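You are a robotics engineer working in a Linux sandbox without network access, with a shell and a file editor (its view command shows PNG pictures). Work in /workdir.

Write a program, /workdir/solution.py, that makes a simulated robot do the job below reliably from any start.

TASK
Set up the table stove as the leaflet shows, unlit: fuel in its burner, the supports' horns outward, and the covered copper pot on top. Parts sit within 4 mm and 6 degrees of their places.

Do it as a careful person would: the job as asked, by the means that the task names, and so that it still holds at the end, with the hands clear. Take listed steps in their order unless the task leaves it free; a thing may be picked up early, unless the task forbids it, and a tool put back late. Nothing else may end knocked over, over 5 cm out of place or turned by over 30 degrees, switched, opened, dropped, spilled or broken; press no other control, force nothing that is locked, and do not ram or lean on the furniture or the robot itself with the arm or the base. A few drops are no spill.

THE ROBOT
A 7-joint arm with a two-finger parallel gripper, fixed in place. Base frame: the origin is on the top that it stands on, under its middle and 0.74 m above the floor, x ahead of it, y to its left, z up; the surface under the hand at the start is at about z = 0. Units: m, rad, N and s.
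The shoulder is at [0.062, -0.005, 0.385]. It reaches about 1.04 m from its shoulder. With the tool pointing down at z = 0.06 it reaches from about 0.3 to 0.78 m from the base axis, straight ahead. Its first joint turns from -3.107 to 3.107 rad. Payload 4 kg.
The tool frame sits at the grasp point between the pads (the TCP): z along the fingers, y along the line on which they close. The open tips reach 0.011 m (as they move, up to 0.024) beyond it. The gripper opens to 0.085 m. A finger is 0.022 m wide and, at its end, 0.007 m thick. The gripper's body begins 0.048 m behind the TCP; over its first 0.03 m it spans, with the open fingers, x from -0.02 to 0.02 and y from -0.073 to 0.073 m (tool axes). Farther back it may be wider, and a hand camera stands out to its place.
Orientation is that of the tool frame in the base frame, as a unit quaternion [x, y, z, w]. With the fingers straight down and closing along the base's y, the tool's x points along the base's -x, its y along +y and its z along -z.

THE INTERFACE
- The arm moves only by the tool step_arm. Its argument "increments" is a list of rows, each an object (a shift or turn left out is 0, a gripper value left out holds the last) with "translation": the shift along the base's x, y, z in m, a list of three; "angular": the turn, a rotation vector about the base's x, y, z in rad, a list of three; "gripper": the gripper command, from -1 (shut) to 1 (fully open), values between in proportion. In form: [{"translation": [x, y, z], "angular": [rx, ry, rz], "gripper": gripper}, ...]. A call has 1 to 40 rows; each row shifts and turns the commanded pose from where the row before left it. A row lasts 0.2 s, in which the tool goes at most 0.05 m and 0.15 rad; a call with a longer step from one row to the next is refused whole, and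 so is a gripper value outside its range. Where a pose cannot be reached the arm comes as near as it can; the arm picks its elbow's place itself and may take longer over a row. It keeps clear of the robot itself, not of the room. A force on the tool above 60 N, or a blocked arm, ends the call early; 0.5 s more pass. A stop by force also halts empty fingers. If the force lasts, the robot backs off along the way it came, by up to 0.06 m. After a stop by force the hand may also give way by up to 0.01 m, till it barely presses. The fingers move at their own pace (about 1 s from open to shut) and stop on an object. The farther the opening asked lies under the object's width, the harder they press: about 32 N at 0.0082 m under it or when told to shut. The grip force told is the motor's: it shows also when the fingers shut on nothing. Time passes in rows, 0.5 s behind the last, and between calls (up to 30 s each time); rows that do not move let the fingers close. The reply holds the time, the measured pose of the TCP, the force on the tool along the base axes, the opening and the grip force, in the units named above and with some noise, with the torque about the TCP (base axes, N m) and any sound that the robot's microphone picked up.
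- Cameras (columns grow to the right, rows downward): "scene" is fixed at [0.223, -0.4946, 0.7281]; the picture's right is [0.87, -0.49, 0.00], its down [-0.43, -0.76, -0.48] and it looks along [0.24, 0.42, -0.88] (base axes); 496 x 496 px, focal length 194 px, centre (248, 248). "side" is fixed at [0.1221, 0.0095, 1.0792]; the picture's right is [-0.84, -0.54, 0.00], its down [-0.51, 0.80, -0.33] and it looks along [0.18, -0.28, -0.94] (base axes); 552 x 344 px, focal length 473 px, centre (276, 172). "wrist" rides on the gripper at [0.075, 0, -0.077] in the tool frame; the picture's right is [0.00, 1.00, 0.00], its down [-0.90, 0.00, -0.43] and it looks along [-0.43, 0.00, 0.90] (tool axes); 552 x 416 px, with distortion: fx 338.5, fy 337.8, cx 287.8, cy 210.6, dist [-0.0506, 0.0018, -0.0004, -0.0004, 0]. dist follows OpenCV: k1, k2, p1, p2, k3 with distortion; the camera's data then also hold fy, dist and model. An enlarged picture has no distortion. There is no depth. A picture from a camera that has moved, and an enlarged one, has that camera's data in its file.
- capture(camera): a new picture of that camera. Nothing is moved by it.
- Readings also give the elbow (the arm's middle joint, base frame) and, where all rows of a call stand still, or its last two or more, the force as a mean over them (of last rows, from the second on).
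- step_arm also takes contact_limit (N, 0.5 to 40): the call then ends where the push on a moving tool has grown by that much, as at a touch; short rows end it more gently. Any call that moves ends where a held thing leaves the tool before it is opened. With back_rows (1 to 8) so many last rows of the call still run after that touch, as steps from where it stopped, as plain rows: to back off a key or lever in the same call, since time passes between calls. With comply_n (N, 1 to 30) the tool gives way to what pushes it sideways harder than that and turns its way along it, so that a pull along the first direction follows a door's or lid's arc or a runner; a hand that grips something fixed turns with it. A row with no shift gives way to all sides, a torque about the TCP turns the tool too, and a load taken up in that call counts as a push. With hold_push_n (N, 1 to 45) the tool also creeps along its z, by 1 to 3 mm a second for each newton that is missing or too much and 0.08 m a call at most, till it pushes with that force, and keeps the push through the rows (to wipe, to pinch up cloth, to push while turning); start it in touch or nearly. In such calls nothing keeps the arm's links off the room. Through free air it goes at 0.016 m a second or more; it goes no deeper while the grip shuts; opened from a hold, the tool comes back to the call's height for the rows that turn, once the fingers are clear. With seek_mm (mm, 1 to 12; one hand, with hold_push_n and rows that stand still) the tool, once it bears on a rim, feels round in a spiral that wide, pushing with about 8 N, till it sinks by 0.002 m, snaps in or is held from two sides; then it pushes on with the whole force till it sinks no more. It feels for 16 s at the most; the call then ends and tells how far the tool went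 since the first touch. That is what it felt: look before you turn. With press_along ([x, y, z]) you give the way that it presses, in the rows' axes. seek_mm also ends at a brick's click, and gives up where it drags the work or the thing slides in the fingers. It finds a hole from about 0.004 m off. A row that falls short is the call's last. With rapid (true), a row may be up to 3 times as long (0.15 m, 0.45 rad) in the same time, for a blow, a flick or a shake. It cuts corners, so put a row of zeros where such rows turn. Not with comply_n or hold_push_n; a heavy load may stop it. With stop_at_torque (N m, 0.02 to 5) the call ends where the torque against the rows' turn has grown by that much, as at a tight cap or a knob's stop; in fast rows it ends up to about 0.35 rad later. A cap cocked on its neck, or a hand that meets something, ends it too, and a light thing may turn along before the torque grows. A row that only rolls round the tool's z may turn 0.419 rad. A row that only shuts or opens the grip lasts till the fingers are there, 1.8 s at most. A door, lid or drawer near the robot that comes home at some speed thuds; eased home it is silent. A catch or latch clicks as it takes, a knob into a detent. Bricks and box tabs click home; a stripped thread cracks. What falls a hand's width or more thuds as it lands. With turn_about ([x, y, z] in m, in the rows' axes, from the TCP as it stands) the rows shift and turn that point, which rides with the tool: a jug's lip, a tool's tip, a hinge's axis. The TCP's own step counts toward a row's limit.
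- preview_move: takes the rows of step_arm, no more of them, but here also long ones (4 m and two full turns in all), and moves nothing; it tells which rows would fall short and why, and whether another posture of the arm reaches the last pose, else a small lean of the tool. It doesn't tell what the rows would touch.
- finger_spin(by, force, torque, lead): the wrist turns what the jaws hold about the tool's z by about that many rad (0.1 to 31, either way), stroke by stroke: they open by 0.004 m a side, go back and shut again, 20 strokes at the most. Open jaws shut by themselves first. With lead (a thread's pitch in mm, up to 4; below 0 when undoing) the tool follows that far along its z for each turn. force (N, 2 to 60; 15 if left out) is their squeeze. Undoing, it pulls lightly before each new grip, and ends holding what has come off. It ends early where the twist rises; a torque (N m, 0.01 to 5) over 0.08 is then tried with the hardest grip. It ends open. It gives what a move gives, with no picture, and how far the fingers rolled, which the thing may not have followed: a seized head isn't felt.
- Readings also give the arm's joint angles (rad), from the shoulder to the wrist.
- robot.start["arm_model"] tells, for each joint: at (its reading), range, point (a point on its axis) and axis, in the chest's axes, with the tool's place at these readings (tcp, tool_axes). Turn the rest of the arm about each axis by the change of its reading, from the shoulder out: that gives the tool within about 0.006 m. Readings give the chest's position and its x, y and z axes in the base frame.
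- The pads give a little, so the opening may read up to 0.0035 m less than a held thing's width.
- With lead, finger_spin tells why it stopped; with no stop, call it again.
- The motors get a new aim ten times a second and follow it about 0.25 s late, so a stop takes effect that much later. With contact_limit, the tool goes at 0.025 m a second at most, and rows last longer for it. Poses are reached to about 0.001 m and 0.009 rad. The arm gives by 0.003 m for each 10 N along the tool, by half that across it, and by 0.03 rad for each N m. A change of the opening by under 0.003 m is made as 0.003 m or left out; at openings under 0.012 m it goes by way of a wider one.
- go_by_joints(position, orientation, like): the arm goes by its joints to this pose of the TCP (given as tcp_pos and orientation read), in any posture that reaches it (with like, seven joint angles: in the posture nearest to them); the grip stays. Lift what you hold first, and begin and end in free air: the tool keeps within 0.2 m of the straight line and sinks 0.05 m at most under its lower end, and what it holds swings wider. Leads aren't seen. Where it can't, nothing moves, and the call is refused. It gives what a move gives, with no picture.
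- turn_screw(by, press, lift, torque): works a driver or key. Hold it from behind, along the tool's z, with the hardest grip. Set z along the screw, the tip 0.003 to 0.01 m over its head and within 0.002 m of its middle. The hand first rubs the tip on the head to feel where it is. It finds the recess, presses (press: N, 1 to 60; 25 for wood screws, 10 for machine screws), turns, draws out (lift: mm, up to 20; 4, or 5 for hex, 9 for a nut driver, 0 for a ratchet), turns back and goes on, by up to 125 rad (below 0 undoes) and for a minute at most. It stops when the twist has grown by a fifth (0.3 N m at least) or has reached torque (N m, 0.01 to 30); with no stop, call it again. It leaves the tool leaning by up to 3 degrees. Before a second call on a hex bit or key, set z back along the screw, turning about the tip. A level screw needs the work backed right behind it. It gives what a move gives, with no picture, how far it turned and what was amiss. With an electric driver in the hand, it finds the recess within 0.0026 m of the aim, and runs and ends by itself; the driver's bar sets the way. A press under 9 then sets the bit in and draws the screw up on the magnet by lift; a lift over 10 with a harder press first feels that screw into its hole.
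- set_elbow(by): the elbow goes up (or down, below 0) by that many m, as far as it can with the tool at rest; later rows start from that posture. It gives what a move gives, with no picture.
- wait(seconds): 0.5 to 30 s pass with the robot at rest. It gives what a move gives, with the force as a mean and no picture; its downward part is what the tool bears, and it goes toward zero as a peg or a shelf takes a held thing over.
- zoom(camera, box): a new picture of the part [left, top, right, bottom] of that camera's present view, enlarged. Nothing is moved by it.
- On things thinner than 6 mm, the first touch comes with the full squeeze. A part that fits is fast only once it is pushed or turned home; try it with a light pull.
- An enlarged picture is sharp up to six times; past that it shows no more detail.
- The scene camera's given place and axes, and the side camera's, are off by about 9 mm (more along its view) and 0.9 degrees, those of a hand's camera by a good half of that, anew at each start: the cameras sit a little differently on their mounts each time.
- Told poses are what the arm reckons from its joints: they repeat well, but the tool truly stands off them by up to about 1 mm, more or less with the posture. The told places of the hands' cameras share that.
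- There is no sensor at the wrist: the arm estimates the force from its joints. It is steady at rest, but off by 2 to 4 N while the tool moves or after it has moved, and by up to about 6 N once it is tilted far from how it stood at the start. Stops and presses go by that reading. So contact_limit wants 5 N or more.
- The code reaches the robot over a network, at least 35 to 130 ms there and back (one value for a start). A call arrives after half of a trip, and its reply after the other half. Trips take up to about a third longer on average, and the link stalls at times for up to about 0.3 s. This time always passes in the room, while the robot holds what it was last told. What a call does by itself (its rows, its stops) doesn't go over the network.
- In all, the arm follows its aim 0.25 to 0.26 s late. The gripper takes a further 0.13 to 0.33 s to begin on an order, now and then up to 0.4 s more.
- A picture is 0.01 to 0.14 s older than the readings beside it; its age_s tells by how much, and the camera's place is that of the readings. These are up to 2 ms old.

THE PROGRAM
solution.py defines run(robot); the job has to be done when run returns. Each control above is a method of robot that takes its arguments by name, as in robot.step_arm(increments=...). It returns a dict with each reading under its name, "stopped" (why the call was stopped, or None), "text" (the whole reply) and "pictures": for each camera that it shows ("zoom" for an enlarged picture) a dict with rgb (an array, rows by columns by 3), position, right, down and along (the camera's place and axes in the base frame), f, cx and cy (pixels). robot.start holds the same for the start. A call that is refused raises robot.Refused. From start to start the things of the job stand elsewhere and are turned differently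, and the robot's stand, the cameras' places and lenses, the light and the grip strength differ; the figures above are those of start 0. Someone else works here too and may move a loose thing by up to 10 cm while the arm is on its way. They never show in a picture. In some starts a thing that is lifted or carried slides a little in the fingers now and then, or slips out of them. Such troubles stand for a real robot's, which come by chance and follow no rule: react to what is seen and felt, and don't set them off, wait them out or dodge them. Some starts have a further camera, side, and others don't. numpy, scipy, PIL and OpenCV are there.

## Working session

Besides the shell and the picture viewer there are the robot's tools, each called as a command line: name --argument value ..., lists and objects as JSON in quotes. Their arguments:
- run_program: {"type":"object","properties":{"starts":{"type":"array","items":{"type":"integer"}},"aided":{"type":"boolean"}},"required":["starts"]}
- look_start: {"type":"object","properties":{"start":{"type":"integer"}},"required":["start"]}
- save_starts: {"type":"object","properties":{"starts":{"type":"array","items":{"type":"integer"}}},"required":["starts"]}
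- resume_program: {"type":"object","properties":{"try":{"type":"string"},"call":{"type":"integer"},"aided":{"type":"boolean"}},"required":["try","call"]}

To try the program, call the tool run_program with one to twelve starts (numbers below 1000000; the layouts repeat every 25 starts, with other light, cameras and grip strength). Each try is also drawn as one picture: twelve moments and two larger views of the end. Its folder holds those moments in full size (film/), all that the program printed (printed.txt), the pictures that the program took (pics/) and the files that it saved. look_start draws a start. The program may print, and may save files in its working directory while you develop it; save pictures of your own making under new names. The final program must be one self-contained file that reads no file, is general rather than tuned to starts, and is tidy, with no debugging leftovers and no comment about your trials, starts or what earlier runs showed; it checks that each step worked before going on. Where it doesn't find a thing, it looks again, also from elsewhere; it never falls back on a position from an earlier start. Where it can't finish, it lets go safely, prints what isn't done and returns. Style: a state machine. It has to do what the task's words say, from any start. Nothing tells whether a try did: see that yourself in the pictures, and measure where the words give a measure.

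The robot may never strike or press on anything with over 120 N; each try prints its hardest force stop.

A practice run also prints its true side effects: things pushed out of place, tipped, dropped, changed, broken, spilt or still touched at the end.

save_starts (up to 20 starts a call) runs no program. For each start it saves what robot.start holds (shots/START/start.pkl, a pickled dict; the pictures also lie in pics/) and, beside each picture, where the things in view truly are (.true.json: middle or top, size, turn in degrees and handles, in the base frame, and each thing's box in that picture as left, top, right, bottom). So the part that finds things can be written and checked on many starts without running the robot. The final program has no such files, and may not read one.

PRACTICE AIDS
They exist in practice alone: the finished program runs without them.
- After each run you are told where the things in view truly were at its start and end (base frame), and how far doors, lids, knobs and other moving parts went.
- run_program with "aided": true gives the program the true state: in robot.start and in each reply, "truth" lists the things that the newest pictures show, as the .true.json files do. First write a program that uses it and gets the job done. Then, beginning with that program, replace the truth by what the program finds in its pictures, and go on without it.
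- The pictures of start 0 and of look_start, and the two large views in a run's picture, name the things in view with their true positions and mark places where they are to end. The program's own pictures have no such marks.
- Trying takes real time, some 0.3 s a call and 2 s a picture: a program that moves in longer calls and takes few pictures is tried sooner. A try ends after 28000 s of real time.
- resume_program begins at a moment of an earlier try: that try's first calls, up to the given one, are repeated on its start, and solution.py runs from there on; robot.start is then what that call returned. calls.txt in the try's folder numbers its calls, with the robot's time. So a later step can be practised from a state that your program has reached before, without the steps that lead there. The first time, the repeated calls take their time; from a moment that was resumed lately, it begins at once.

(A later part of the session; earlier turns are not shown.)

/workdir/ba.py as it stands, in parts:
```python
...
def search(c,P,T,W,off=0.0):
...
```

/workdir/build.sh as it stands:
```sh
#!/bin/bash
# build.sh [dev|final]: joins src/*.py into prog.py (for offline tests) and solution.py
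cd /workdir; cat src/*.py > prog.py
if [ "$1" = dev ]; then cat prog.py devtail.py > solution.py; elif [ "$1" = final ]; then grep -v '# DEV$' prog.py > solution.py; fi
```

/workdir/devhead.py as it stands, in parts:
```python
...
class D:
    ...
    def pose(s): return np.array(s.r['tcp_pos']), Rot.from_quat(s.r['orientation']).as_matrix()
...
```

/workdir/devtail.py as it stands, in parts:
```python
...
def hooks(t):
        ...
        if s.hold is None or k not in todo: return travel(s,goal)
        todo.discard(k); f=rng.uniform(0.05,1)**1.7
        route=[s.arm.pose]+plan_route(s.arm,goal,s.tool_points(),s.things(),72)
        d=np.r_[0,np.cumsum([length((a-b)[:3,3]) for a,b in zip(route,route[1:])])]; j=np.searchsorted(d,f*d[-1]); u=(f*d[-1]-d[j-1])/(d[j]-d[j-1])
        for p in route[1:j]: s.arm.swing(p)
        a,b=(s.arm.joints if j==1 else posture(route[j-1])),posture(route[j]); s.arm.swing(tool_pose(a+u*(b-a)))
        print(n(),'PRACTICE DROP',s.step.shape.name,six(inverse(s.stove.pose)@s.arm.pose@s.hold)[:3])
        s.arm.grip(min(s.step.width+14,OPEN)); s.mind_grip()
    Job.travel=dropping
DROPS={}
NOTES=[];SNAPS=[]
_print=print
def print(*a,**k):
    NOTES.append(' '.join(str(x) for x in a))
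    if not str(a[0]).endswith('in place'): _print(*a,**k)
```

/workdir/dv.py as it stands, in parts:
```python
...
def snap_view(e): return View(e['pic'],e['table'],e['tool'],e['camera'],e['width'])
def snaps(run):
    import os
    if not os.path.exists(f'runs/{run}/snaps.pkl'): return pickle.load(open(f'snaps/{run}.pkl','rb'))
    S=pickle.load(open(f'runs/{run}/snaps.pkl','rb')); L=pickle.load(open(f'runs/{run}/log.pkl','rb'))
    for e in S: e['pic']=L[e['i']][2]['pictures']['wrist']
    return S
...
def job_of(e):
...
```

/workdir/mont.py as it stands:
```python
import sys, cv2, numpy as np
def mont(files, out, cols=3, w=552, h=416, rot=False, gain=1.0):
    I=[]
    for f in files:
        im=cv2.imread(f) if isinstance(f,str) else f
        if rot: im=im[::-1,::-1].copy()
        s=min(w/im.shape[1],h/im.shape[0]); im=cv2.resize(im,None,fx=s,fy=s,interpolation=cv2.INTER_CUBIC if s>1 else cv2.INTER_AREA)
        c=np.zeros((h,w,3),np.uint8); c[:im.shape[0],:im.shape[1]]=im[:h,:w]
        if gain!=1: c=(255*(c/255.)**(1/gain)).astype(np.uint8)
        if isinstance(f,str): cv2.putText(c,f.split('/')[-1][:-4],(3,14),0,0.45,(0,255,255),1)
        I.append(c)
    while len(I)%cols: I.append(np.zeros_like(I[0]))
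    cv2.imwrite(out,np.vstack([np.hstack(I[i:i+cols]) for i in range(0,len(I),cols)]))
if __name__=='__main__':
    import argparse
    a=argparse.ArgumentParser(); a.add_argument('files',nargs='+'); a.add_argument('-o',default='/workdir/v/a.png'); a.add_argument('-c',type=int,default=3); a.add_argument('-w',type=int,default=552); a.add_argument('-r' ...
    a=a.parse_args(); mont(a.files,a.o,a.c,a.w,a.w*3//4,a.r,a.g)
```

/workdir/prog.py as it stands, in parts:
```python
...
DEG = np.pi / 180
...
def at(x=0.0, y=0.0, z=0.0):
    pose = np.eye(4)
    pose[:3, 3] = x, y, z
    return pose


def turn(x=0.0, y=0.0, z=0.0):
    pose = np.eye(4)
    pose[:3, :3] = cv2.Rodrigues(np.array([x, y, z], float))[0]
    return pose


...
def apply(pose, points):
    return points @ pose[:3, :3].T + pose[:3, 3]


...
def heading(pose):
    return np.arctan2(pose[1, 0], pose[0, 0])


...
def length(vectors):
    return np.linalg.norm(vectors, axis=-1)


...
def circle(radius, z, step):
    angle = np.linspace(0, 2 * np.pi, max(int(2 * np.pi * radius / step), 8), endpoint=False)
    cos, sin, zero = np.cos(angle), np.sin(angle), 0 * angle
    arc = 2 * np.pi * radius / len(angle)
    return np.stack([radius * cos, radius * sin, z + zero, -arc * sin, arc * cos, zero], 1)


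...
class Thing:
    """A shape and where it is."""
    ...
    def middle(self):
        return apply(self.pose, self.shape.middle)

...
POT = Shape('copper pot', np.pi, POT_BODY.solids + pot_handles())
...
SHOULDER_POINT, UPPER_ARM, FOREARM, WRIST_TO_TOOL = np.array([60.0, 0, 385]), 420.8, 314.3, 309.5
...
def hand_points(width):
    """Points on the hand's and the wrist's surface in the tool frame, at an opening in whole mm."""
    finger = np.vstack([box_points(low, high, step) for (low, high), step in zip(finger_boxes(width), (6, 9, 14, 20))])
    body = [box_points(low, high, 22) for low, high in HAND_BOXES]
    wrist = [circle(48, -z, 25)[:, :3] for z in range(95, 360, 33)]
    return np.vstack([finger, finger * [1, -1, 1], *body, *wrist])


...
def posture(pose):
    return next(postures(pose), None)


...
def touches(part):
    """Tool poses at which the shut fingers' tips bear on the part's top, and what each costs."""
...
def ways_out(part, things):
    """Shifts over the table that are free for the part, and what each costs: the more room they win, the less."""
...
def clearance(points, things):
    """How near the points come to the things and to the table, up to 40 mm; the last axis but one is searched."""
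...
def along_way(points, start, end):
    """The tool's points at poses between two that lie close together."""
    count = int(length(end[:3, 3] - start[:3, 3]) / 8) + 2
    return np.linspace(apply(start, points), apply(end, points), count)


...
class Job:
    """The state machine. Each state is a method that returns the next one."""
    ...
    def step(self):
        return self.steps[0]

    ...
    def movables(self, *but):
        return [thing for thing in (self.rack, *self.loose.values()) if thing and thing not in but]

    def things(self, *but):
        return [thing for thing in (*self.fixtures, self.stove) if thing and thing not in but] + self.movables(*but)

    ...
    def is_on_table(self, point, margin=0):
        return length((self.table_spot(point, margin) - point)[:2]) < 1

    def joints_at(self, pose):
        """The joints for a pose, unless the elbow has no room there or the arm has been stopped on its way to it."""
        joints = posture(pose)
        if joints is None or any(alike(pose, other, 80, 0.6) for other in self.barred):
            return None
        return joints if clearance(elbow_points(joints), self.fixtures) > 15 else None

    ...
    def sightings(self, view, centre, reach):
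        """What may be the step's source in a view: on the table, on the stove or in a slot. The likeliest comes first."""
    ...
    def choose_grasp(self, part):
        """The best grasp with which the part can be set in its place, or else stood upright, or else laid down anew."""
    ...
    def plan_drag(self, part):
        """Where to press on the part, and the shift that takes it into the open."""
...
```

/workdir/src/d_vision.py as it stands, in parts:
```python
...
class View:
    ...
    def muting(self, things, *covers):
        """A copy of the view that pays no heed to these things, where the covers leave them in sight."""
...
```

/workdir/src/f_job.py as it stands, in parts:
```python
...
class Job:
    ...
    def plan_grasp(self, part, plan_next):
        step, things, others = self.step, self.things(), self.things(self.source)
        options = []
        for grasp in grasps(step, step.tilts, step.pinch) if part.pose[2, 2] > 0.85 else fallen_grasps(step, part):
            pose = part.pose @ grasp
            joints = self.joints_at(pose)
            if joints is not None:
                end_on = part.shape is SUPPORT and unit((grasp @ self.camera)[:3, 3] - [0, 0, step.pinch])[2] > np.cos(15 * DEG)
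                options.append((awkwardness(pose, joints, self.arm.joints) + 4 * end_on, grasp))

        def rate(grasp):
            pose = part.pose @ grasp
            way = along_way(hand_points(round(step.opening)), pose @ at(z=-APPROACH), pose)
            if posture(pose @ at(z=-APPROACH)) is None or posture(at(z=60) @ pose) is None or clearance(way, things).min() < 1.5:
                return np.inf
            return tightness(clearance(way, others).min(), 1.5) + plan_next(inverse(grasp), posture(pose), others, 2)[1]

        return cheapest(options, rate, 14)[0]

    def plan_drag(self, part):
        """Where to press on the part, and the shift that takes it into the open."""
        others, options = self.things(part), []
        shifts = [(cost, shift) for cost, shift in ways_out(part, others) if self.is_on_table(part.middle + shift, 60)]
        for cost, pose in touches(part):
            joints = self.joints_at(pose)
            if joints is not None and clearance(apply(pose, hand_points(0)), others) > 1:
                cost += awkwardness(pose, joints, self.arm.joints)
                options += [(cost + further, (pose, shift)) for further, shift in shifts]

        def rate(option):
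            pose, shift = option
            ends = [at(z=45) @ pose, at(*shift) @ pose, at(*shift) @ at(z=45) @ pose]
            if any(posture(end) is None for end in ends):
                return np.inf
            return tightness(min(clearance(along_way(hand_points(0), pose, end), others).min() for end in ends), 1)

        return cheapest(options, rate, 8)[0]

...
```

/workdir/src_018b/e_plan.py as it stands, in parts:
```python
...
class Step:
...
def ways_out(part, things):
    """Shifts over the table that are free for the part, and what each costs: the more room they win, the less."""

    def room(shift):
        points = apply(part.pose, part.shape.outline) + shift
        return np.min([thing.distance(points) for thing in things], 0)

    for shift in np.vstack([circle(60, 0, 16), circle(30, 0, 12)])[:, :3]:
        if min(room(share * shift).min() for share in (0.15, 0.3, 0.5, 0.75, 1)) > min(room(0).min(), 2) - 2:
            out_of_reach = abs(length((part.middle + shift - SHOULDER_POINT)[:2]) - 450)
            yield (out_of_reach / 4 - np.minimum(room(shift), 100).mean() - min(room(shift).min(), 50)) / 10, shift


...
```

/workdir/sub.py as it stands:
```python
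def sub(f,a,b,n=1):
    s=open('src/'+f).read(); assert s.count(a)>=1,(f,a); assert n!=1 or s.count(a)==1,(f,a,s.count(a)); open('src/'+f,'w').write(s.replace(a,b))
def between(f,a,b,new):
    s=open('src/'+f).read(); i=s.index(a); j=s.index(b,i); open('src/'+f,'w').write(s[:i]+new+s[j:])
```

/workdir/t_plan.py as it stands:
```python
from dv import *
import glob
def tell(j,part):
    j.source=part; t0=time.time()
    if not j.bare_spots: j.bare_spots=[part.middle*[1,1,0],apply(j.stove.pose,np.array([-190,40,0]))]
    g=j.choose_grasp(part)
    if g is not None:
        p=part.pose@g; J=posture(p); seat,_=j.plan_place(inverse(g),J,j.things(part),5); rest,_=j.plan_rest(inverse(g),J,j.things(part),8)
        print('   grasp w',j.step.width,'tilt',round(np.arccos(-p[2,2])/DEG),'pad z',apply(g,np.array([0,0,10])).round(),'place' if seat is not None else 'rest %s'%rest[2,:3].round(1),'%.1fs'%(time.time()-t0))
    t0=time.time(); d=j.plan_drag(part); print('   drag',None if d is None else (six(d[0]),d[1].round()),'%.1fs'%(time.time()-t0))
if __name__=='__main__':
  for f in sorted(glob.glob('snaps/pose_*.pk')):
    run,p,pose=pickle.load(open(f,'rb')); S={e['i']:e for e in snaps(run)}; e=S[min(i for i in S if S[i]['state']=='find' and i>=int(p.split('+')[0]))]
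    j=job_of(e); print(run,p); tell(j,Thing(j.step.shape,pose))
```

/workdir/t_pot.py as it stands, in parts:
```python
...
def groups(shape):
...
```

View /workdir/v/a.png

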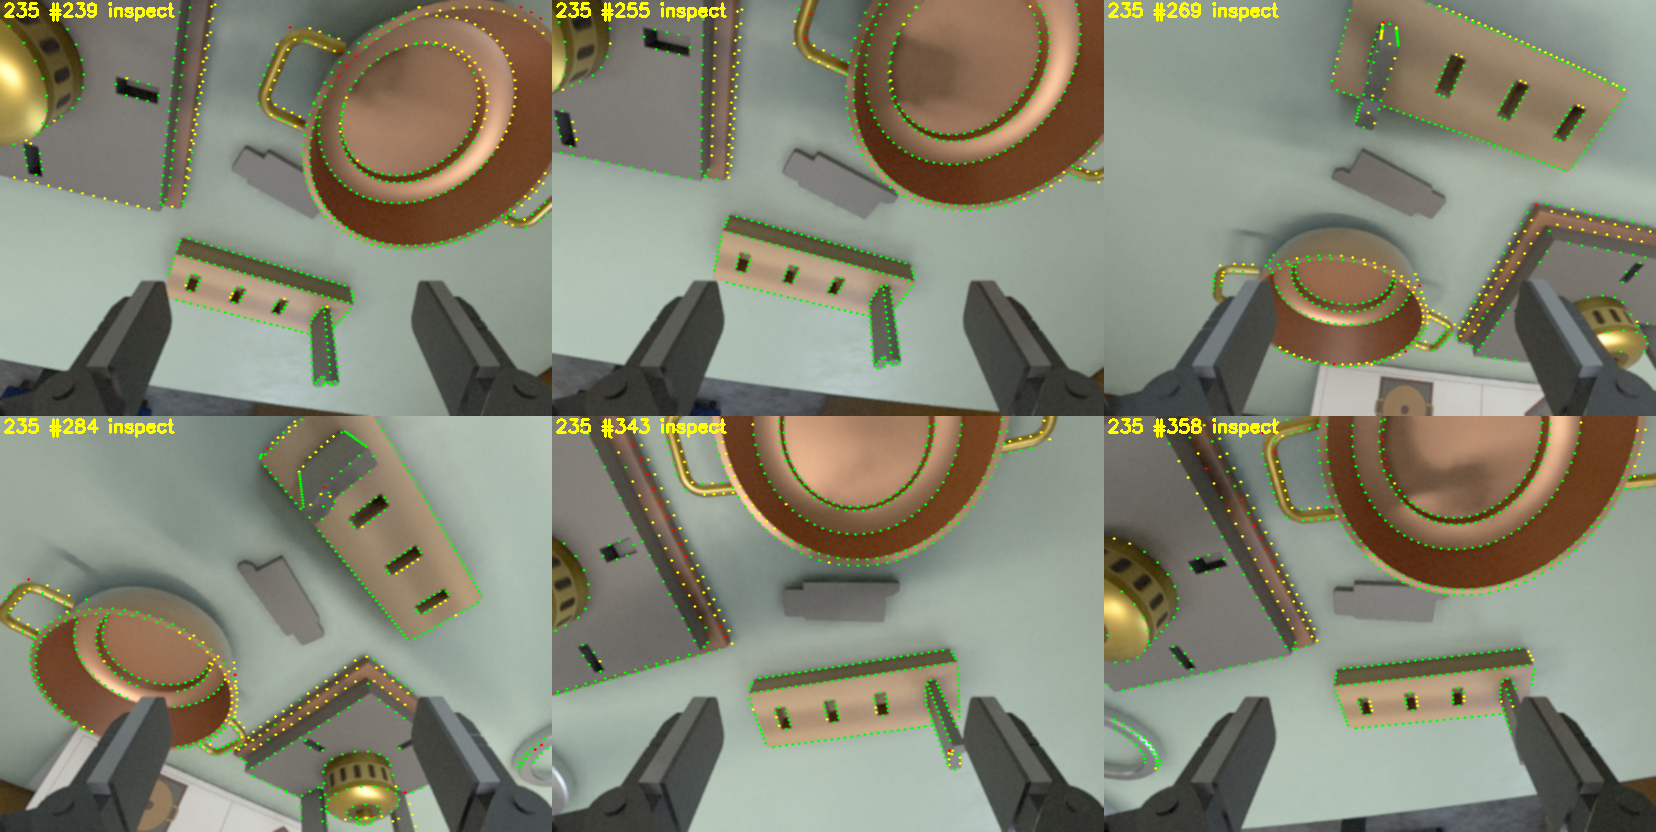

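```bash
cd /workdir; python3 - <<'E'
from sub import *
sub('e_plan.py',"""    for shift in np.vstack([circle(60, 0, 16), circle(30, 0, 12)])[:, :3]:
        if min(room(share * shift).min() for share in (0.15, 0.3, 0.5, 0.75, 1)) > min(room(0).min(), 2) - 2:
            out_of_reach = abs(length((part.middle + shift - SHOULDER_POINT)[:2]) - 450)
            yield (out_of_reach / 4 - np.minimum(room(shift), 100).mean() - min(room(shift).min(), 50)) / 10, shift
""","""    least = min(room(0).min(), 2) - 2
    for way in circle(1, 0, 10 * DEG)[:, :3]:
        for far in itertools.takewhile(lambda far: room(far * way).min() > least, range(10, 151, 10)):
            if far % 30 == 0:
                shift, gaps = far * way, room(far * way)
                out_of_reach = abs(length((part.middle + shift - SHOULDER_POINT)[:2]) - 450)
                yield (far / 8 + out_of_reach / 4 - np.minimum(gaps, 70).mean() - min(gaps.min(), 40)) / 10, shift
""")
E
./build.sh dev; cat > t_drag.py <<'E'
from dv import *
from t_plan import tell
import re
run='018_start235'; S=snaps(run)
for i in (144,158,239,255,269,284):
    k=max(n for n,e in enumerate(S) if e['i']<=i); j=job_of(S[k]); v=snap_view(S[k]).muting([j.stove,*j.movables()])
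    m=re.search(r'#%d found \[.[\d.]+ (\S+) (\S+) (\S+)'%i,open(f'runs/{run}/notes.txt').read()); c=np.array(list(map(float,m.groups())))
    part=j.sightings(v,c,50)[0][2]; print(i,part.middle.round())
    for n in range(3):
        j.source=part; t0=time.time()
        if j.choose_grasp(part) is not None: print('   grasp'); break
        d=j.plan_drag(part)
        if d is None: print('   none'); break
        print('   drag',d[1].round(),'%.0fs'%(time.time()-t0)); part=Thing(part.shape,at(*d[1])@part.pose)
E
timeout 550 python3 t_drag.py
```

```text
144 [ 197. -617.    4.]
   grasp
158 [ 226. -605.    4.]
   grasp
239 [ 255. -577.    4.]
   drag [-39. -46.   0.] 2s
   drag [ -5. -30.   0.] 2s
   drag [ 5. 30.  0.] 2s
255 [ 222. -600.    4.]
   grasp
269 [ 226. -617.    4.]
   drag [-15. -26.   0.] 2s
   drag [ 5. 30.  0.] 2s
   drag [ -5. -30.   0.] 2s
284 [ 206. -643.    4.]
   drag [10. 28.  0.] 1s
   drag [ -5. -30.   0.] 2s
   drag [ 5. 30.  0.] 2s
```

```bash
cd /workdir; cat > t_drag2.py <<'E'
from dv import *
import re
run='018_start235'; S=snaps(run); i=269
k=max(n for n,e in enumerate(S) if e['i']<=i); j=job_of(S[k]); v=snap_view(S[k]).muting([j.stove,*j.movables()])
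part=j.sightings(v,np.array([217.,-646,3]),50)[0][2]; j.source=part; j.bare_spots=[np.array([390.,-263,0])]
others=j.things(part)
T=[(c,p) for c,p in touches(part) if j.joints_at(p) is not None and clearance(apply(p,hand_points(0)),others)>1]
print(len(T),'touches', part.middle, heading(part.pose)/DEG)
for c,s in sorted(ways_out(part,others),key=first)[:14]:
    ok=0;reach=0
    for _,p in T[::3]:
        ends=[at(z=45)@p,at(*s)@p,at(*s)@at(z=45)@p]
        if any(posture(e) is None for e in ends): continue
        reach+=1; ok+=min(clearance(along_way(hand_points(0),p,e),others).min() for e in ends)>1
    m=Thing(part.shape,at(*s)@part.pose); j.source=m; g=j.choose_grasp(m) is not None; j.source=part
    print('%.1f'%c,s.round(),j.is_on_table(part.middle+s,60),reach,ok,g)
E
timeout 550 python3 t_drag2.py
```

```text
341 touches [ 225.93 -617.07    3.65] -14.402903299550301
-2.4 [-15. -26.   0.] True 113 87 False
-2.1 [-19. -23.   0.] True 113 94 False
-1.8 [-23. -19.   0.] True 113 95 False
-1.7 [-10. -28.   0.] True 112 77 False
-1.7 [-23.  19.   0.] True 114 106 True
-1.5 [-26. -15.   0.] True 114 96 False
-1.3 [-19.  23.   0.] True 114 108 True
-1.3 [-26.  15.   0.] True 114 109 True
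-1.2 [-28. -10.   0.] True 114 96 True
-1.1 [-28.  10.   0.] True 114 107 True
-1.0 [-21. -56.   0.] True 102 52 False
-1.0 [-15.  26.   0.] True 114 107 True
-1.0 [ -5. -30.   0.] True 108 59 False
-1.0 [-30.  -5.   0.] True 114 102 True
```

```bash
cd /workdir; python3 - <<'E'
from sub import *
sub('f_job.py',"""        step, things, others = self.step, self.things(), self.things(self.source)
        options = []
""","""        step, others, options = self.step, self.things(self.source), []
        things = [*others, self.rack if self.from_rack else part]
""")
sub('f_job.py',"""        shifts = [(cost, shift) for cost, shift in ways_out(part, others) if self.is_on_table(part.middle + shift, 60)]
""","""        shifts = [(cost, shift) for cost, shift in ways_out(part, others) if self.is_on_table(part.middle + shift, 60)]
        shifts = [(cost + 6 * (self.choose_grasp(Thing(part.shape, at(*shift) @ part.pose)) is None), shift)
                  for cost, shift in sorted(shifts, key=first)[:24]]
""")
E
./build.sh dev; timeout 550 python3 t_drag.py
```

```text
144 [ 197. -617.    4.]
   grasp
158 [ 226. -605.    4.]
   grasp
239 [ 255. -577.    4.]
   drag [-46. -39.   0.] 22s
   grasp
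255 [ 222. -600.    4.]
   grasp
269 [ 226. -617.    4.]
   drag [-23.  19.   0.] 24s
   grasp
284 [ 206. -643.    4.]
   drag [ 5. 30.  0.] 16s
   grasp
```

```bash
cd /workdir; python3 - <<'E'
s=open('devtail.py').read()
s=s.replace("    Job.travel=dropping\n","""    Job.travel=dropping
    place=Job.place; once=[1]
    def twisting(s):
        if TWIST and s.step.shape is POT and once: once.pop(); s.hold=s.hold@turn(z=TWIST*DEG); s.part.pose=s.arm.pose@s.hold; print(n(),'PRACTICE TWIST')
        return place(s)
    twisting.__name__='place'; Job.place=twisting
""").replace("DROPS={}","DROPS={0:.15,1:.15,2:.2,3:.6,4:.5,5:.5,6:.6,7:.3,8:.3,9:.3}\nTWIST=6")
open('devtail.py','w').write(s)
E
./build.sh dev; python3 -c "import solution"
```

```text
(no output)
```

run_program --starts '[229,235,240,244,248,252,256,261]'

```text
start 229: the program ran to its end; ended at 1307 s after 603 calls; force stops 0; side effects: none; picture: runs/020_start229/film.png
truly, at the start (base frame, m): stove base middle [0.375, 0.339, 0.021], turned 13.0 degrees; fuel cup middle [0.22, 0.104, 0.012], turned -173.0 degrees; fuel block middle [-0.012, 0.438, 0.014], turned 159.0 degrees; flame spreader middle [0.374, 0.081, 0.026], turned -60.0 degrees; pot support middle [0.652, 0.223, 0.05], turned 89.0 degrees; pot support middle [0.694, 0.222, 0.05], turned 89.0 degrees; pot support middle [0.736, 0.222, 0.05], turned 89.0 degrees; pot support middle [0.778, 0.221, 0.05], turned 89.0 degrees; trivet ring middle [0.146, 0.267, 0.007], turned 13.0 degrees; copper pot middle [0.691, 0.363, 0.028], turned -9.0 degrees; wooden pot lid middle [0.159, 0.457, 0.017], turned 92.0 degrees
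truly, at the end (base frame, m): stove base middle [0.375, 0.339, 0.021], turned 13.0 degrees; fuel cup middle [0.374, 0.339, 0.046], turned 124.0 degrees; fuel block middle [0.374, 0.339, 0.057], turned 173.0 degrees; flame spreader middle [0.375, 0.338, 0.06], turned -71.0 degrees; pot support middle [0.361, 0.402, 0.062], turned 103.0 degrees; pot support middle [0.39, 0.274, 0.062], turned -77.0 degrees; pot support middle [0.439, 0.354, 0.062], turned 13.0 degrees; pot support middle [0.311, 0.324, 0.062], turned -168.0 degrees; trivet ring middle [0.375, 0.339, 0.103], turned -34.0 degrees; copper pot middle [0.376, 0.339, 0.129], turned 14.0 degrees; wooden pot lid middle [0.374, 0.338, 0.167], turned 61.0 degrees; leaflet middle [0.46, 0.574, 0.133], turned 0.0 degrees
measured one
#99 found ['0.88 378 84 26 up 0.00 0.00 1.00']
#133 PRACTICE DROP pot support [-171.0, -246.9, 65.9]
place: the pot support has slipped
#145 found ['0.69 651 223 50 up 0.00 0.00 1.00']
#178 step_arm stopped: stopped in row 4: the held thing left the tool; the commanded pose is now the measured one 0.0
pick: stopped in row 4: the held thing left the tool; the commanded pose is now the measured one
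#189 found ['0.59 694 222 50 up 0.00 0.00 1.00']
#200 PRACTICE DROP pot support [-102.3, -176.5, 97.8]
place: the pot support has slipped
#209 found ['0.76 590 184 15 up 1.00 0.00 0.00']
place: the pot support has shifted in the fingers
place: the pot support stops 20 mm short
place: the pot support stops 17 mm short
place: the pot support stops 16 mm short
place: the pot support stops 16 mm short
place: the pot support stops 17 mm short
place: the pot support stops 16 mm short
regrasp: the pot support has to be taken anew
pick: the pot support is not where it was
#310 found ['0.71 379 93 43 up 0.00 0.00 1.00']
#344 PRACTICE DROP pot support [-99.6, -269.0, 72.3]
place: the pot support has slipped
#355 found ['0.76 592 256 3 up 0.00 -1.00 0.00']
#355 no grasp
drag: the pot support had to be drawn into the open
#370 found ['0.82 500 145 3 up 0.00 -1.00 0.00']
#382 REFUSED go_by_joints it found no way there; nothing moved [ 0.26  0.87 -0.    1.86 -1.23  0.86 -0.56]
#383 REFUSED go_by_joints it found no way there; nothing moved [ 0.09  0.89 -0.26  1.86 -1.07  0.69 -0.66]
#384 REFUSED go_by_joints it found no way there; nothing moved [ 0.43  0.89  0.26  1.86 -1.35  1.03 -0.49]
#385 REFUSED go_by_joints it found no way there; nothing moved [-0.11  0.96 -0.56  1.86 -0.76  0.51 -0.91]
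#386 REFUSED go_by_joints it found no way there; nothing moved [ 0.63  0.96  0.56  1.86 -1.48  1.25 -0.46]
#424 PRACTICE DROP pot support [-63.9, -99.8, 125.1]
place: the pot support has slipped
#434 found ['0.74 583 246 3 up 0.00 -1.00 0.00']
#445 go_by_joints stopped: the held thing left the tool; the commanded pose is now the measured one 0.0
regrasp: the pot support has slipped
#454 found ['0.81 401 140 5 up -0.00 -1.00 0.00']
#506 found ['0.77 691 362 28 up 0.00 0.00 1.00']
#516 PRACTICE TWIST
check: the copper pot is not in its place
#537 found ['0.81 373 338 129 up 0.00 0.00 1.00']
#567 PRACTICE DROP wooden pot lid [164.8, 182.1, 64.4]
place: the wooden pot lid has slipped
#578 found ['0.75 159 459 17 up 0.00 0.00 1.00']
The stove is set up.
calls 604 t 1307.1 wall 1777

start 235: the program ran to its end; ended at 859 s after 498 calls; force stops 0; side effects: none; picture: runs/020_start235/film.png
truly, at the start (base frame, m): stove base middle [0.3, -0.434, 0.021], turned -89.0 degrees; fuel cup middle [0.116, -0.383, 0.012], turned 12.0 degrees; fuel block middle [0.246, -0.291, 0.014], turned -53.0 degrees; flame spreader middle [0.36, -0.264, 0.026], turned 25.0 degrees; pot support middle [0.135, -0.551, 0.05], turned -6.0 degrees; pot support middle [0.131, -0.592, 0.05], turned -6.0 degrees; pot support middle [0.127, -0.634, 0.05], turned -6.0 degrees; pot support middle [0.123, -0.676, 0.05], turned -6.0 degrees; trivet ring middle [0.127, -0.227, 0.007], turned -83.0 degrees; copper pot middle [0.324, -0.664, 0.028], turned -98.0 degrees; wooden pot lid middle [0.359, -0.031, 0.017], turned -89.0 degrees; support holder middle [0.128, -0.613, 0.011], turned -96.0 degrees
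truly, at the end (base frame, m): stove base middle [0.3, -0.434, 0.021], turned -89.0 degrees; fuel block middle [0.299, -0.434, 0.057], turned -83.0 degrees; flame spreader middle [0.3, -0.435, 0.06], turned -3.0 degrees; pot support middle [0.366, -0.433, 0.062], turned 1.0 degrees; pot support middle [0.299, -0.368, 0.062], turned 91.0 degrees; pot support middle [0.36, -0.272, 0.004], turned 151.0 degrees; pot support middle [0.122, -0.676, 0.05], turned -6.0 degrees; trivet ring middle [0.127, -0.227, 0.007], turned -83.0 degrees; copper pot middle [0.324, -0.667, 0.028], turned -97.0 degrees; wooden pot lid middle [0.359, -0.031, 0.017], turned -89.0 degrees; leaflet middle [0.574, -0.46, 0.133], turned -90.0 degrees; support holder middle [0.128, -0.613, 0.011], turned -96.0 degrees
camera [-0.5, 1.0, -1.9, 0.7, 0.0, -0.0] found 6
#27 step_arm stopped: stopped in row 4: the held thing left the tool; the commanded pose is now the measured one 0.0384
pick: stopped in row 4: the held thing left the tool; the commanded pose is now the measured one
#36 found ['0.86 118 -374 12 up 0.00 0.00 1.00']
#137 PRACTICE DROP pot support [-170.8, -156.4, 80.5]
place: the pot support has slipped
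#148 found ['0.69 130 -592 50 up 0.00 0.00 1.00']
#156 step_arm stopped: stopped in row 4: the held thing left the tool; the commanded pose is now the measured one 0.0
pick: stopped in row 4: the held thing left the tool; the commanded pose is now the measured one
#165 found ['0.59 130 -592 50 up 0.00 0.00 1.00']
#173 step_arm stopped: stopped in row 4: the held thing left the tool; the commanded pose is now the measured one 0.0
pick: stopped in row 4: the held thing left the tool; the commanded pose is now the measured one
#183 found ['0.66 131 -591 50 up 0.00 0.00 1.00']
#220 PRACTICE DROP pot support [-15.0, -84.1, 71.6]
place: the pot support has slipped
#230 found ['0.86 227 -569 3 up 0.00 -1.00 0.00']
regrasp: the pot support has to be taken anew
regrasp: the pot support has to be taken anew
regrasp: the pot support has to be taken anew
regrasp: the pot support has to be taken anew
regrasp: the pot support has to be taken anew
regrasp: the pot support has to be taken anew
regrasp: the pot support has to be taken anew
regrasp: the pot support has to be taken anew
regrasp: the pot support has to be taken anew
regrasp: the pot support has to be taken anew
regrasp: the pot support has to be taken anew
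regrasp: the pot support has to be taken anew
regrasp: the pot support has to be taken anew
regrasp: the pot support has to be taken anew
regrasp: the pot support has to be taken anew
regrasp: the pot support has to be taken anew
regrasp: the pot support has to be taken anew
regrasp: the pot support has to be taken anew
#496 go_by_joints stopped: the held thing left the tool; the commanded pose is now the measured one 0.0
regrasp: the pot support has slipped
Not done: pot support, pot support, trivet ring, copper pot, wooden pot lid
calls 499 t 859.0 wall 1137

start 240: the program ran to its end; ended at 949 s after 401 calls; force stops 0; side effects: none; picture: runs/020_start240/film.png
truly, at the start (base frame, m): stove base middle [0.051, -0.503, 0.021], turned 134.0 degrees; fuel cup middle [0.202, -0.408, 0.012], turned 138.0 degrees; fuel block middle [0.232, -0.516, 0.014], turned -47.0 degrees; flame spreader middle [0.139, -0.637, 0.026], turned 149.0 degrees; pot support middle [0.048, -0.295, 0.05], turned -140.0 degrees; pot support middle [0.021, -0.263, 0.05], turned -140.0 degrees; pot support middle [-0.006, -0.23, 0.05], turned -140.0 degrees; pot support middle [-0.032, -0.198, 0.05], turned -140.0 degrees; trivet ring middle [0.367, -0.626, 0.007], turned 150.0 degrees; copper pot middle [-0.12, -0.339, 0.028], turned 151.0 degrees; wooden pot lid middle [0.22, -0.794, 0.017], turned 150.0 degrees; leaflet middle [-0.15, -0.648, 0.133], turned 133.0 degrees; support holder middle [0.008, -0.246, 0.011], turned 130.0 degrees
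truly, at the end (base frame, m): stove base middle [0.051, -0.503, 0.021], turned 134.0 degrees; fuel cup middle [0.051, -0.503, 0.046], turned 122.0 degrees; fuel block middle [0.051, -0.503, 0.057], turned -78.0 degrees; flame spreader middle [0.051, -0.503, 0.06], turned 118.0 degrees; pot support middle [0.098, -0.457, 0.062], turned 44.0 degrees; pot support middle [0.097, -0.551, 0.062], turned -46.0 degrees; pot support middle [0.004, -0.549, 0.062], turned -139.0 degrees; pot support middle [0.005, -0.456, 0.062], turned 134.0 degrees; trivet ring middle [0.053, -0.504, 0.103], turned 90.0 degrees; copper pot middle [0.052, -0.505, 0.129], turned 135.0 degrees; wooden pot lid middle [0.052, -0.503, 0.167], turned 104.0 degrees; leaflet middle [-0.15, -0.648, 0.133], turned 133.0 degrees; support holder middle [0.013, -0.245, 0.011], turned 126.0 degrees
camera [1.2, 1.0, -0.9, 0.5, -0.4, -0.2] found 7
#102 PRACTICE DROP pot support [-0.1, -66.2, 114.5]
place: the pot support has slipped
#113 found ['0.56 5 -455 62 up 0.00 0.00 1.00']
#125 PRACTICE DROP pot support [-128.5, -205.0, 118.4]
place: the pot support has slipped
#136 found ['0.71 44 -213 30 up 0.89 -0.01 -0.46']
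#136 no grasp
drag: the pot support had to be drawn into the open
#150 found ['0.74 69 -220 16 up -0.01 -0.96 -0.29']
#150 no grasp
drag: the pot support had to be drawn into the open
#165 found ['0.74 85 -234 16 up 0.06 -0.96 -0.28']
#165 no grasp
drag: the pot support had to be drawn into the open
#179 found ['0.78 107 -251 5 up -0.10 -1.00 -0.02']
#240 PRACTICE DROP pot support [-121.2, -84.9, 66.2]
place: the pot support has slipped
#250 found ['0.87 181 -386 3 up 0.00 -1.00 0.00']
#307 PRACTICE TWIST
check: the copper pot is not in its place
#330 found ['0.84 51 -504 129 up 0.00 0.00 1.00']
hook see_stove ValueError('matmul: Input operand 1 does not have enough dimensions (has 0, gufunc core with signature (n?,k),(k,m?)->(n?,m?) requires 1)')
place: the stove is not where it was
hook see_stove ValueError('matmul: Input operand 1 does not have enough dimensions (has 0, gufunc core with signature (n?,k),(k,m?)->(n?,m?) requires 1)')
place: the stove is not where it was
hook see_stove ValueError('matmul: Input operand 1 does not have enough dimensions (has 0, gufunc core with signature (n?,k),(k,m?)->(n?,m?) requires 1)')
place: the stove is not where it was
hook see_stove ValueError('matmul: Input operand 1 does not have enough dimensions (has 0, gufunc core with signature (n?,k),(k,m?)->(n?,m?) requires 1)')
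place: the stove is not where it was
hook see_stove ValueError('matmul: Input operand 1 does not have enough dimensions (has 0, gufunc core with signature (n?,k),(k,m?)->(n?,m?) requires 1)')
place: the stove is not where it was
The stove is set up.
calls 402 t 948.6 wall 1420

start 244: the program ran to its end; ended at 787 s after 397 calls; force stops 0; side effects: none; picture: runs/020_start244/film.png
truly, at the start (base frame, m): stove base middle [0.305, -0.42, 0.021], turned -90.0 degrees; fuel cup middle [0.053, -0.475, 0.012], turned -88.0 degrees; fuel block middle [0.147, -0.353, 0.014], turned -26.0 degrees; flame spreader middle [0.397, -0.257, 0.026], turned -79.0 degrees; pot support middle [0.203, -0.635, 0.05], turned -8.0 degrees; pot support middle [0.198, -0.677, 0.05], turned -8.0 degrees; pot support middle [0.192, -0.718, 0.05], turned -8.0 degrees; pot support middle [0.186, -0.76, 0.05], turned -8.0 degrees; trivet ring middle [0.19, -0.203, 0.007], turned -128.0 degrees; copper pot middle [0.339, -0.685, 0.028], turned 96.0 degrees; wooden pot lid middle [0.44, -0.058, 0.017], turned 87.0 degrees
truly, at the end (base frame, m): stove base middle [0.305, -0.42, 0.021], turned -90.0 degrees; fuel block middle [0.305, -0.42, 0.057], turned -27.0 degrees; pot support middle [0.371, -0.42, 0.062], turned 0.0 degrees; pot support middle [0.306, -0.487, 0.062], turned -90.0 degrees; trivet ring middle [0.306, -0.421, 0.103], turned -173.0 degrees; copper pot middle [0.305, -0.422, 0.129], turned 90.0 degrees; wooden pot lid middle [0.305, -0.421, 0.167], turned 87.0 degrees; leaflet middle [0.567, -0.442, 0.133], turned -91.0 degrees; support holder middle [0.194, -0.697, 0.011], turned -98.0 degrees
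camera [5.3, -0.2, 3.7, 0.2, 0.0, 0.5] found 7
#72 PRACTICE DROP flame spreader [90.0, 161.8, 56.5]
place: the flame spreader has slipped
#83 found ['0.88 409 -264 26 up 0.00 0.00 1.00']
#116 PRACTICE DROP pot support [41.3, -60.7, 97.8]
place: the pot support has slipped
#127 found ['0.69 280 -477 49 up 1.00 0.00 -0.00']
#164 PRACTICE DROP pot support [20.8, -128.5, 71.9]
place: the pot support has slipped
#175 found ['0.82 239 -558 3 up 0.00 1.00 0.00']
#188 REFUSED go_by_joints it found no way there; nothing moved [-1.55  0.65  0.    2.19 -1.32  0.82 -0.38]
#189 REFUSED go_by_joints it found no way there; nothing moved [-1.79  0.68 -0.32  2.19 -1.21  0.63 -0.47]
#190 REFUSED go_by_joints it found no way there; nothing moved [-1.32  0.68  0.32  2.19 -1.39  1.01 -0.33]
#191 REFUSED go_by_joints it found no way there; nothing moved [-2.03  0.77 -0.67  2.19 -0.97  0.41 -0.7 ]
#192 REFUSED go_by_joints it found no way there; nothing moved [-1.08  0.77  0.67  2.19 -1.46  1.25 -0.29]
#253 PRACTICE DROP pot support [-98.1, -309.8, 71.3]
place: the pot support has slipped
#264 found ['0.77 125 -676 3 up 0.00 1.00 0.00']
#279 REFUSED go_by_joints it found no way there; nothing moved [-1.39  0.88 -0.    1.53  0.58  0.3   0.55]
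#328 PRACTICE TWIST
check: the copper pot is not in its place
#350 found ['0.78 307 -419 129 up 0.00 0.00 1.00']
place: the wooden pot lid has shifted in the fingers
The stove is set up.
calls 398 t 787.1 wall 1179

start 248: the program ran to its end; ended at 991 s after 414 calls; force stops 0; side effects: none; picture: runs/020_start248/film.png
truly, at the start (base frame, m): stove base middle [0.478, 0.242, 0.021], turned -5.0 degrees; fuel cup middle [0.449, 0.056, 0.012], turned -84.0 degrees; fuel block middle [0.318, 0.159, 0.014], turned -81.0 degrees; flame spreader middle [0.304, 0.283, 0.026], turned -167.0 degrees; pot support middle [0.636, 0.132, 0.05], turned 60.0 degrees; pot support middle [0.673, 0.111, 0.05], turned 60.0 degrees; pot support middle [0.709, 0.09, 0.05], turned 60.0 degrees; pot support middle [0.746, 0.069, 0.05], turned 60.0 degrees; trivet ring middle [0.171, 0.21, 0.007], turned -3.0 degrees; copper pot middle [0.715, 0.301, 0.028], turned 7.0 degrees; wooden pot lid middle [0.12, 0.431, 0.017], turned 37.0 degrees; support holder middle [0.691, 0.1, 0.011], turned -30.0 degrees; leaflet middle [0.51, 0.523, 0.133], turned 0.0 degrees
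truly, at the end (base frame, m): stove base middle [0.478, 0.242, 0.021], turned -5.0 degrees; fuel cup middle [0.479, 0.242, 0.046], turned -59.0 degrees; fuel block middle [0.478, 0.242, 0.057], turned -122.0 degrees; flame spreader middle [0.478, 0.242, 0.06], turned -156.0 degrees; pot support middle [0.544, 0.236, 0.062], turned -5.0 degrees; pot support middle [0.484, 0.307, 0.062], turned 85.0 degrees; pot support middle [0.412, 0.248, 0.062], turned 175.0 degrees; pot support middle [0.473, 0.177, 0.062], turned -94.0 degrees; trivet ring middle [0.479, 0.242, 0.103], turned 8.0 degrees; copper pot middle [0.479, 0.242, 0.129], turned -6.0 degrees; wooden pot lid middle [0.479, 0.241, 0.167], turned 48.0 degrees; leaflet middle [0.51, 0.523, 0.133], turned 0.0 degrees; support holder middle [0.69, 0.1, 0.011], turned -30.0 degrees
camera [-1.6, 3.9, -6.0, -0.3, -0.4, -0.3] found 7
#51 PRACTICE DROP fuel block [-96.9, 152.9, 69.8]
place: the fuel block has slipped
#60 found ['0.76 318 153 13 up 0.00 0.00 1.00']
#115 PRACTICE DROP pot support [-92.6, -164.8, 97.2]
place: the pot support has slipped
#126 not found ['0.31 650 112 61 up 0.17 -0.46 -0.87']
#132 not found ['0.44 650 112 56 up 0.23 0.54 0.81']
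#140 not found ['0.15 179 174 43 up 0.00 0.00 -1.00']
#147 not found ['0.34 -325 285 3 up 0.00 1.00 0.00']
#148 REFUSED go_by_joints it found no way there; nothing moved [ 1.52  0.19  0.    1.65 -0.    1.1   0.01]
#154 not found ['0.29 -316 285 3 up -0.00 -1.00 0.00']
#162 not found ['0.17 189 141 43 up 0.00 0.00 1.00']
#170 not found ['0.20 129 265 43 up 0.00 0.00 1.00']
find: the pot support is not to be seen
#180 found ['0.46 650 112 57 up 0.23 0.54 0.81']
regrasp: the pot support has to be taken anew
pick: no clear way
#315 PRACTICE DROP trivet ring [-5.7, 287.5, 74.6]
place: the trivet ring has slipped
#325 found ['0.83 191 263 7 up 0.00 0.00 1.00']
#357 PRACTICE TWIST
#358 go_by_joints stopped: the held thing left the tool; the commanded pose is now the measured one 0.0
#359 PRACTICE DROP copper pot [74.8, -210.4, 125.6]
place: the copper pot has slipped
#369 found ['0.85 646 317 28 up 0.00 0.00 1.00']
The stove is set up.
calls 415 t 990.9 wall 1563

start 252: the program ran to its end; ended at 729 s after 401 calls; force stops 0; side effects: none; picture: runs/020_start252/film.png
truly, at the start (base frame, m): stove base middle [0.494, -0.082, 0.021], turned -35.0 degrees; fuel cup middle [0.389, -0.247, 0.012], turned -166.0 degrees; fuel block middle [0.254, -0.243, 0.014], turned -93.0 degrees; flame spreader middle [0.446, 0.184, 0.026], turned -9.0 degrees; pot support middle [0.535, -0.304, 0.05], turned 59.0 degrees; pot support middle [0.571, -0.326, 0.05], turned 59.0 degrees; pot support middle [0.607, -0.348, 0.05], turned 59.0 degrees; pot support middle [0.643, -0.37, 0.05], turned 59.0 degrees; trivet ring middle [0.296, 0.027, 0.007], turned -39.0 degrees; copper pot middle [0.717, -0.244, 0.028], turned -38.0 degrees; wooden pot lid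 middle [0.221, 0.237, 0.017], turned 21.0 degrees; support holder middle [0.589, -0.338, 0.011], turned -31.0 degrees
truly, at the end (base frame, m): stove base middle [0.494, -0.082, 0.021], turned -35.0 degrees; fuel cup middle [0.494, -0.083, 0.046], turned -171.0 degrees; fuel block middle [0.494, -0.082, 0.057], turned -128.0 degrees; flame spreader middle [0.493, -0.082, 0.06], turned -28.0 degrees; pot support middle [0.532, -0.029, 0.062], turned 55.0 degrees; pot support middle [0.548, -0.12, 0.062], turned -35.0 degrees; pot support middle [0.44, -0.045, 0.062], turned 145.0 degrees; pot support middle [0.456, -0.136, 0.062], turned -126.0 degrees; trivet ring middle [0.494, -0.083, 0.103], turned -86.0 degrees; copper pot middle [0.495, -0.084, 0.129], turned -37.0 degrees; wooden pot lid middle [0.494, -0.082, 0.167], turned 38.0 degrees; leaflet middle [0.76, 0.046, 0.133], turned -46.0 degrees; support holder middle [0.588, -0.338, 0.011], turned -31.0 degrees
camera [-1.8, -4.2, -5.0, 0.6, 0.2, 0.4] found 7
#119 PRACTICE DROP pot support [-77.2, -152.9, 71.5]
place: the pot support has slipped
#129 found ['0.85 473 -247 3 up 0.00 -1.00 0.00']
#141 REFUSED go_by_joints it found no way there; nothing moved [-0.85  1.    0.    1.73 -1.15  1.19  2.72]
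#142 REFUSED go_by_joints it found no way there; nothing moved [-1.    1.02 -0.23  1.73 -1.01  1.04  2.63]
#143 REFUSED go_by_joints it found no way there; nothing moved [-0.7   1.02  0.23  1.73 -1.27  1.35  2.78]
#144 REFUSED go_by_joints it found no way there; nothing moved [-1.17  1.08 -0.51  1.73 -0.79  0.87  2.47]
#145 REFUSED go_by_joints it found no way there; nothing moved [-0.53  1.08  0.51  1.73 -1.41  1.56  2.83]
place: the pot support has shifted in the fingers
#210 PRACTICE DROP pot support [-55.1, -78.4, 72.0]
place: the pot support has slipped
#220 found ['0.51 526 -171 77 up -0.00 0.00 -1.00']
#234 go_by_joints stopped: the held thing left the tool; the commanded pose is now the measured one 0.0
regrasp: the pot support has slipped
#242 found ['0.85 338 142 3 up 0.00 1.00 0.00']
#282 PRACTICE DROP trivet ring [-23.3, 223.0, 104.2]
place: the trivet ring has slipped
#292 found ['0.87 301 32 7 up 0.00 0.00 1.00']
#324 PRACTICE TWIST
#325 go_by_joints stopped: the held thing left the tool; the commanded pose is now the measured one 0.0
place: the copper pot has slipped
#334 found ['0.87 718 -220 28 up 0.00 0.00 1.00']
#370 PRACTICE DROP wooden pot lid [7.5, 11.1, 184.6]
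place: the wooden pot lid has slipped
#381 found ['0.76 490 -72 171 up -0.04 0.15 0.99']
The stove is set up.
calls 402 t 729.5 wall 1035

start 256: the program ran to its end; ended at 735 s after 395 calls; force stops 0; side effects: none; picture: runs/020_start256/film.png
truly, at the start (base frame, m): stove base middle [0.394, 0.075, 0.021], turned -35.0 degrees; fuel cup middle [0.248, 0.167, 0.012], turned 51.0 degrees; fuel block middle [0.255, 0.27, 0.014], turned 140.0 degrees; flame spreader middle [0.184, 0.033, 0.026], turned 65.0 degrees; pot support middle [0.463, -0.164, 0.05], turned 25.0 degrees; pot support middle [0.481, -0.202, 0.05], turned 25.0 degrees; pot support middle [0.499, -0.24, 0.05], turned 25.0 degrees; pot support middle [0.517, -0.278, 0.05], turned 25.0 degrees; trivet ring middle [0.115, 0.282, 0.007], turned -43.0 degrees; copper pot middle [0.597, -0.071, 0.028], turned -47.0 degrees; wooden pot lid middle [0.267, 0.513, 0.017], turned -163.0 degrees; leaflet middle [0.608, 0.187, 0.133], turned -45.0 degrees
truly, at the end (base frame, m): stove base middle [0.394, 0.075, 0.021], turned -35.0 degrees; fuel cup middle [0.394, 0.075, 0.046], turned 54.0 degrees; fuel block middle [0.395, 0.075, 0.057], turned 149.0 degrees; flame spreader middle [0.395, 0.076, 0.06], turned 104.0 degrees; pot support middle [0.432, 0.129, 0.062], turned 55.0 degrees; pot support middle [0.341, 0.113, 0.062], turned 145.0 degrees; pot support middle [0.448, 0.037, 0.062], turned -35.0 degrees; pot support middle [0.356, 0.021, 0.062], turned -125.0 degrees; trivet ring middle [0.396, 0.074, 0.103], turned -50.0 degrees; copper pot middle [0.397, 0.074, 0.129], turned -36.0 degrees; wooden pot lid middle [0.395, 0.076, 0.167], turned -146.0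 degrees; leaflet middle [0.608, 0.187, 0.133], turned -45.0 degrees; support holder middle [0.489, -0.221, 0.011], turned -65.0 degrees
camera [6.5, 1.3, 11.8, 0.5, 0.0, 0.7] found 7
#30 PRACTICE DROP fuel cup [-10.1, 173.1, 43.6]
place: the fuel cup has slipped
#41 found ['0.81 252 165 12 up 0.00 0.00 1.00']
#193 PRACTICE DROP pot support [-101.0, -93.1, 66.6]
place: the pot support has slipped
#203 found ['0.86 454 -75 3 up 0.00 -1.00 0.00']
regrasp: the pot support has to be taken anew
regrasp: the pot support has to be taken anew
#272 PRACTICE DROP trivet ring [76.4, 264.6, 125.7]
place: the trivet ring has slipped
#281 found ['0.84 230 292 7 up 0.00 0.00 1.00']
#312 PRACTICE TWIST
check: the copper pot is not in its place
#332 found ['0.78 396 75 129 up 0.00 0.00 1.00']
#365 PRACTICE DROP wooden pot lid [9.3, 8.6, 184.3]
place: the wooden pot lid has slipped
#374 found ['0.67 394 86 170 up -0.02 0.15 0.99']
The stove is set up.
calls 396 t 735.3 wall 1041

start 261: the program ran to its end; ended at 2396 s after 572 calls; force stops 0; side effects: none; picture: runs/020_start261/film.png
truly, at the start (base frame, m): stove base middle [0.261, -0.48, 0.021], turned -86.0 degrees; fuel cup middle [0.063, -0.539, 0.012], turned -24.0 degrees; fuel block middle [0.086, -0.445, 0.014], turned -81.0 degrees; flame spreader middle [0.322, -0.286, 0.026], turned -178.0 degrees; pot support middle [0.085, -0.641, 0.05], turned 24.0 degrees; pot support middle [0.102, -0.679, 0.05], turned 24.0 degrees; pot support middle [0.119, -0.718, 0.05], turned 24.0 degrees; pot support middle [0.136, -0.756, 0.05], turned 24.0 degrees; trivet ring middle [0.079, -0.223, 0.007], turned -57.0 degrees; copper pot middle [0.289, -0.784, 0.028], turned -105.0 degrees; wooden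 pot lid middle [0.362, -0.125, 0.017], turned 109.0 degrees
truly, at the end (base frame, m): stove base middle [0.261, -0.48, 0.021], turned -86.0 degrees; fuel cup middle [0.262, -0.48, 0.046], turned 11.0 degrees; fuel block middle [0.261, -0.479, 0.057], turned -77.0 degrees; pot support middle [0.196, -0.484, 0.062], turned -176.0 degrees; pot support middle [0.327, -0.475, 0.062], turned 5.0 degrees; pot support middle [0.256, -0.414, 0.062], turned 94.0 degrees; pot support middle [0.267, -0.546, 0.062], turned -86.0 degrees; trivet ring middle [0.261, -0.48, 0.103], turned -68.0 degrees; copper pot middle [0.264, -0.493, 0.135], turned -99.0 degrees; wooden pot lid middle [0.362, -0.125, 0.017], turned 109.0 degrees; leaflet middle [0.509, -0.543, 0.133], turned -93.0 degrees; support holder middle [0.109, -0.699, 0.011], turned -66.0 degrees
 pot support has to be taken anew
pick: the pot support is not where it was
#155 found ['0.84 59 -443 15 up 1.00 0.00 0.00']
#167 REFUSED go_by_joints it found no way there; nothing moved [-1.78  0.92  0.    1.71 -0.91  1.03 -0.58]
#168 REFUSED go_by_joints it found no way there; nothing moved [-1.94  0.93 -0.25  1.71 -0.73  0.91 -0.72]
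#169 REFUSED go_by_joints it found no way there; nothing moved [-1.62  0.93  0.25  1.71 -1.07  1.18 -0.48]
#170 REFUSED go_by_joints it found no way there; nothing moved [-2.11  0.99 -0.55  1.71 -0.44  0.79 -0.96]
#171 REFUSED go_by_joints it found no way there; nothing moved [-1.44  0.99  0.55  1.71 -1.23  1.37 -0.39]
place: the pot support has shifted in the fingers
place: the pot support stops 19 mm short
place: the pot support stops 18 mm short
place: the pot support stops 20 mm short
place: the pot support stops 19 mm short
place: the pot support stops 20 mm short
place: the pot support stops 19 mm short
regrasp: the pot support has to be taken anew
#390 PRACTICE TWIST
#394 PRACTICE DROP copper pot [4.8, -32.4, 137.6]
place: the copper pot has slipped
#404 not found ['0.21 264 -493 143 up -0.22 -0.27 0.94']
#410 not found ['0.19 266 -501 147 up 0.08 -0.32 0.95']
#418 not found ['0.13 263 -479 129 up 0.00 0.00 1.00']
#425 not found ['0.20 259 -480 129 up 0.00 0.00 1.00']
#434 not found ['0.22 262 -480 129 up 0.00 0.00 1.00']
#442 not found ['0.20 264 -500 133 up 0.00 0.00 1.00']
find: the copper pot is not to be seen
#450 not found ['0.24 264 -497 147 up -0.20 -0.28 0.94']
#456 not found ['0.25 264 -494 144 up -0.34 -0.09 0.94']
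#462 not found ['0.24 262 -488 144 up -0.25 -0.24 0.94']
#468 not found ['0.20 261 -483 133 up 0.00 0.00 1.00']
find: the copper pot is not to be seen
#483 not found ['0.23 264 -497 146 up -0.20 -0.27 0.94']
#491 not found ['0.24 264 -491 144 up -0.22 -0.27 0.94']
#499 not found ['0.22 266 -498 133 up 0.00 0.00 1.00']
#507 not found ['0.19 262 -484 133 up 0.00 0.00 1.00']
#518 not found ['0.17 262 -479 129 up 0.00 0.00 1.00']
find: the copper pot is not to be seen
#531 not found ['0.22 264 -491 144 up -0.23 -0.27 0.94']
#537 not found ['0.24 260 -498 145 up -0.20 -0.29 0.94']
#545 not found ['0.21 264 -499 133 up 0.00 0.00 1.00']
#553 not found ['0.18 261 -480 129 up 0.00 0.00 1.00']
#563 not found ['0.20 260 -481 129 up 0.00 0.00 1.00']
#571 not found ['0.18 261 -477 129 up 0.00 0.00 1.00']
find: the copper pot is not to be seen
Not done: copper pot, wooden pot lid
calls 573 t 2395.6 wall 3784
```

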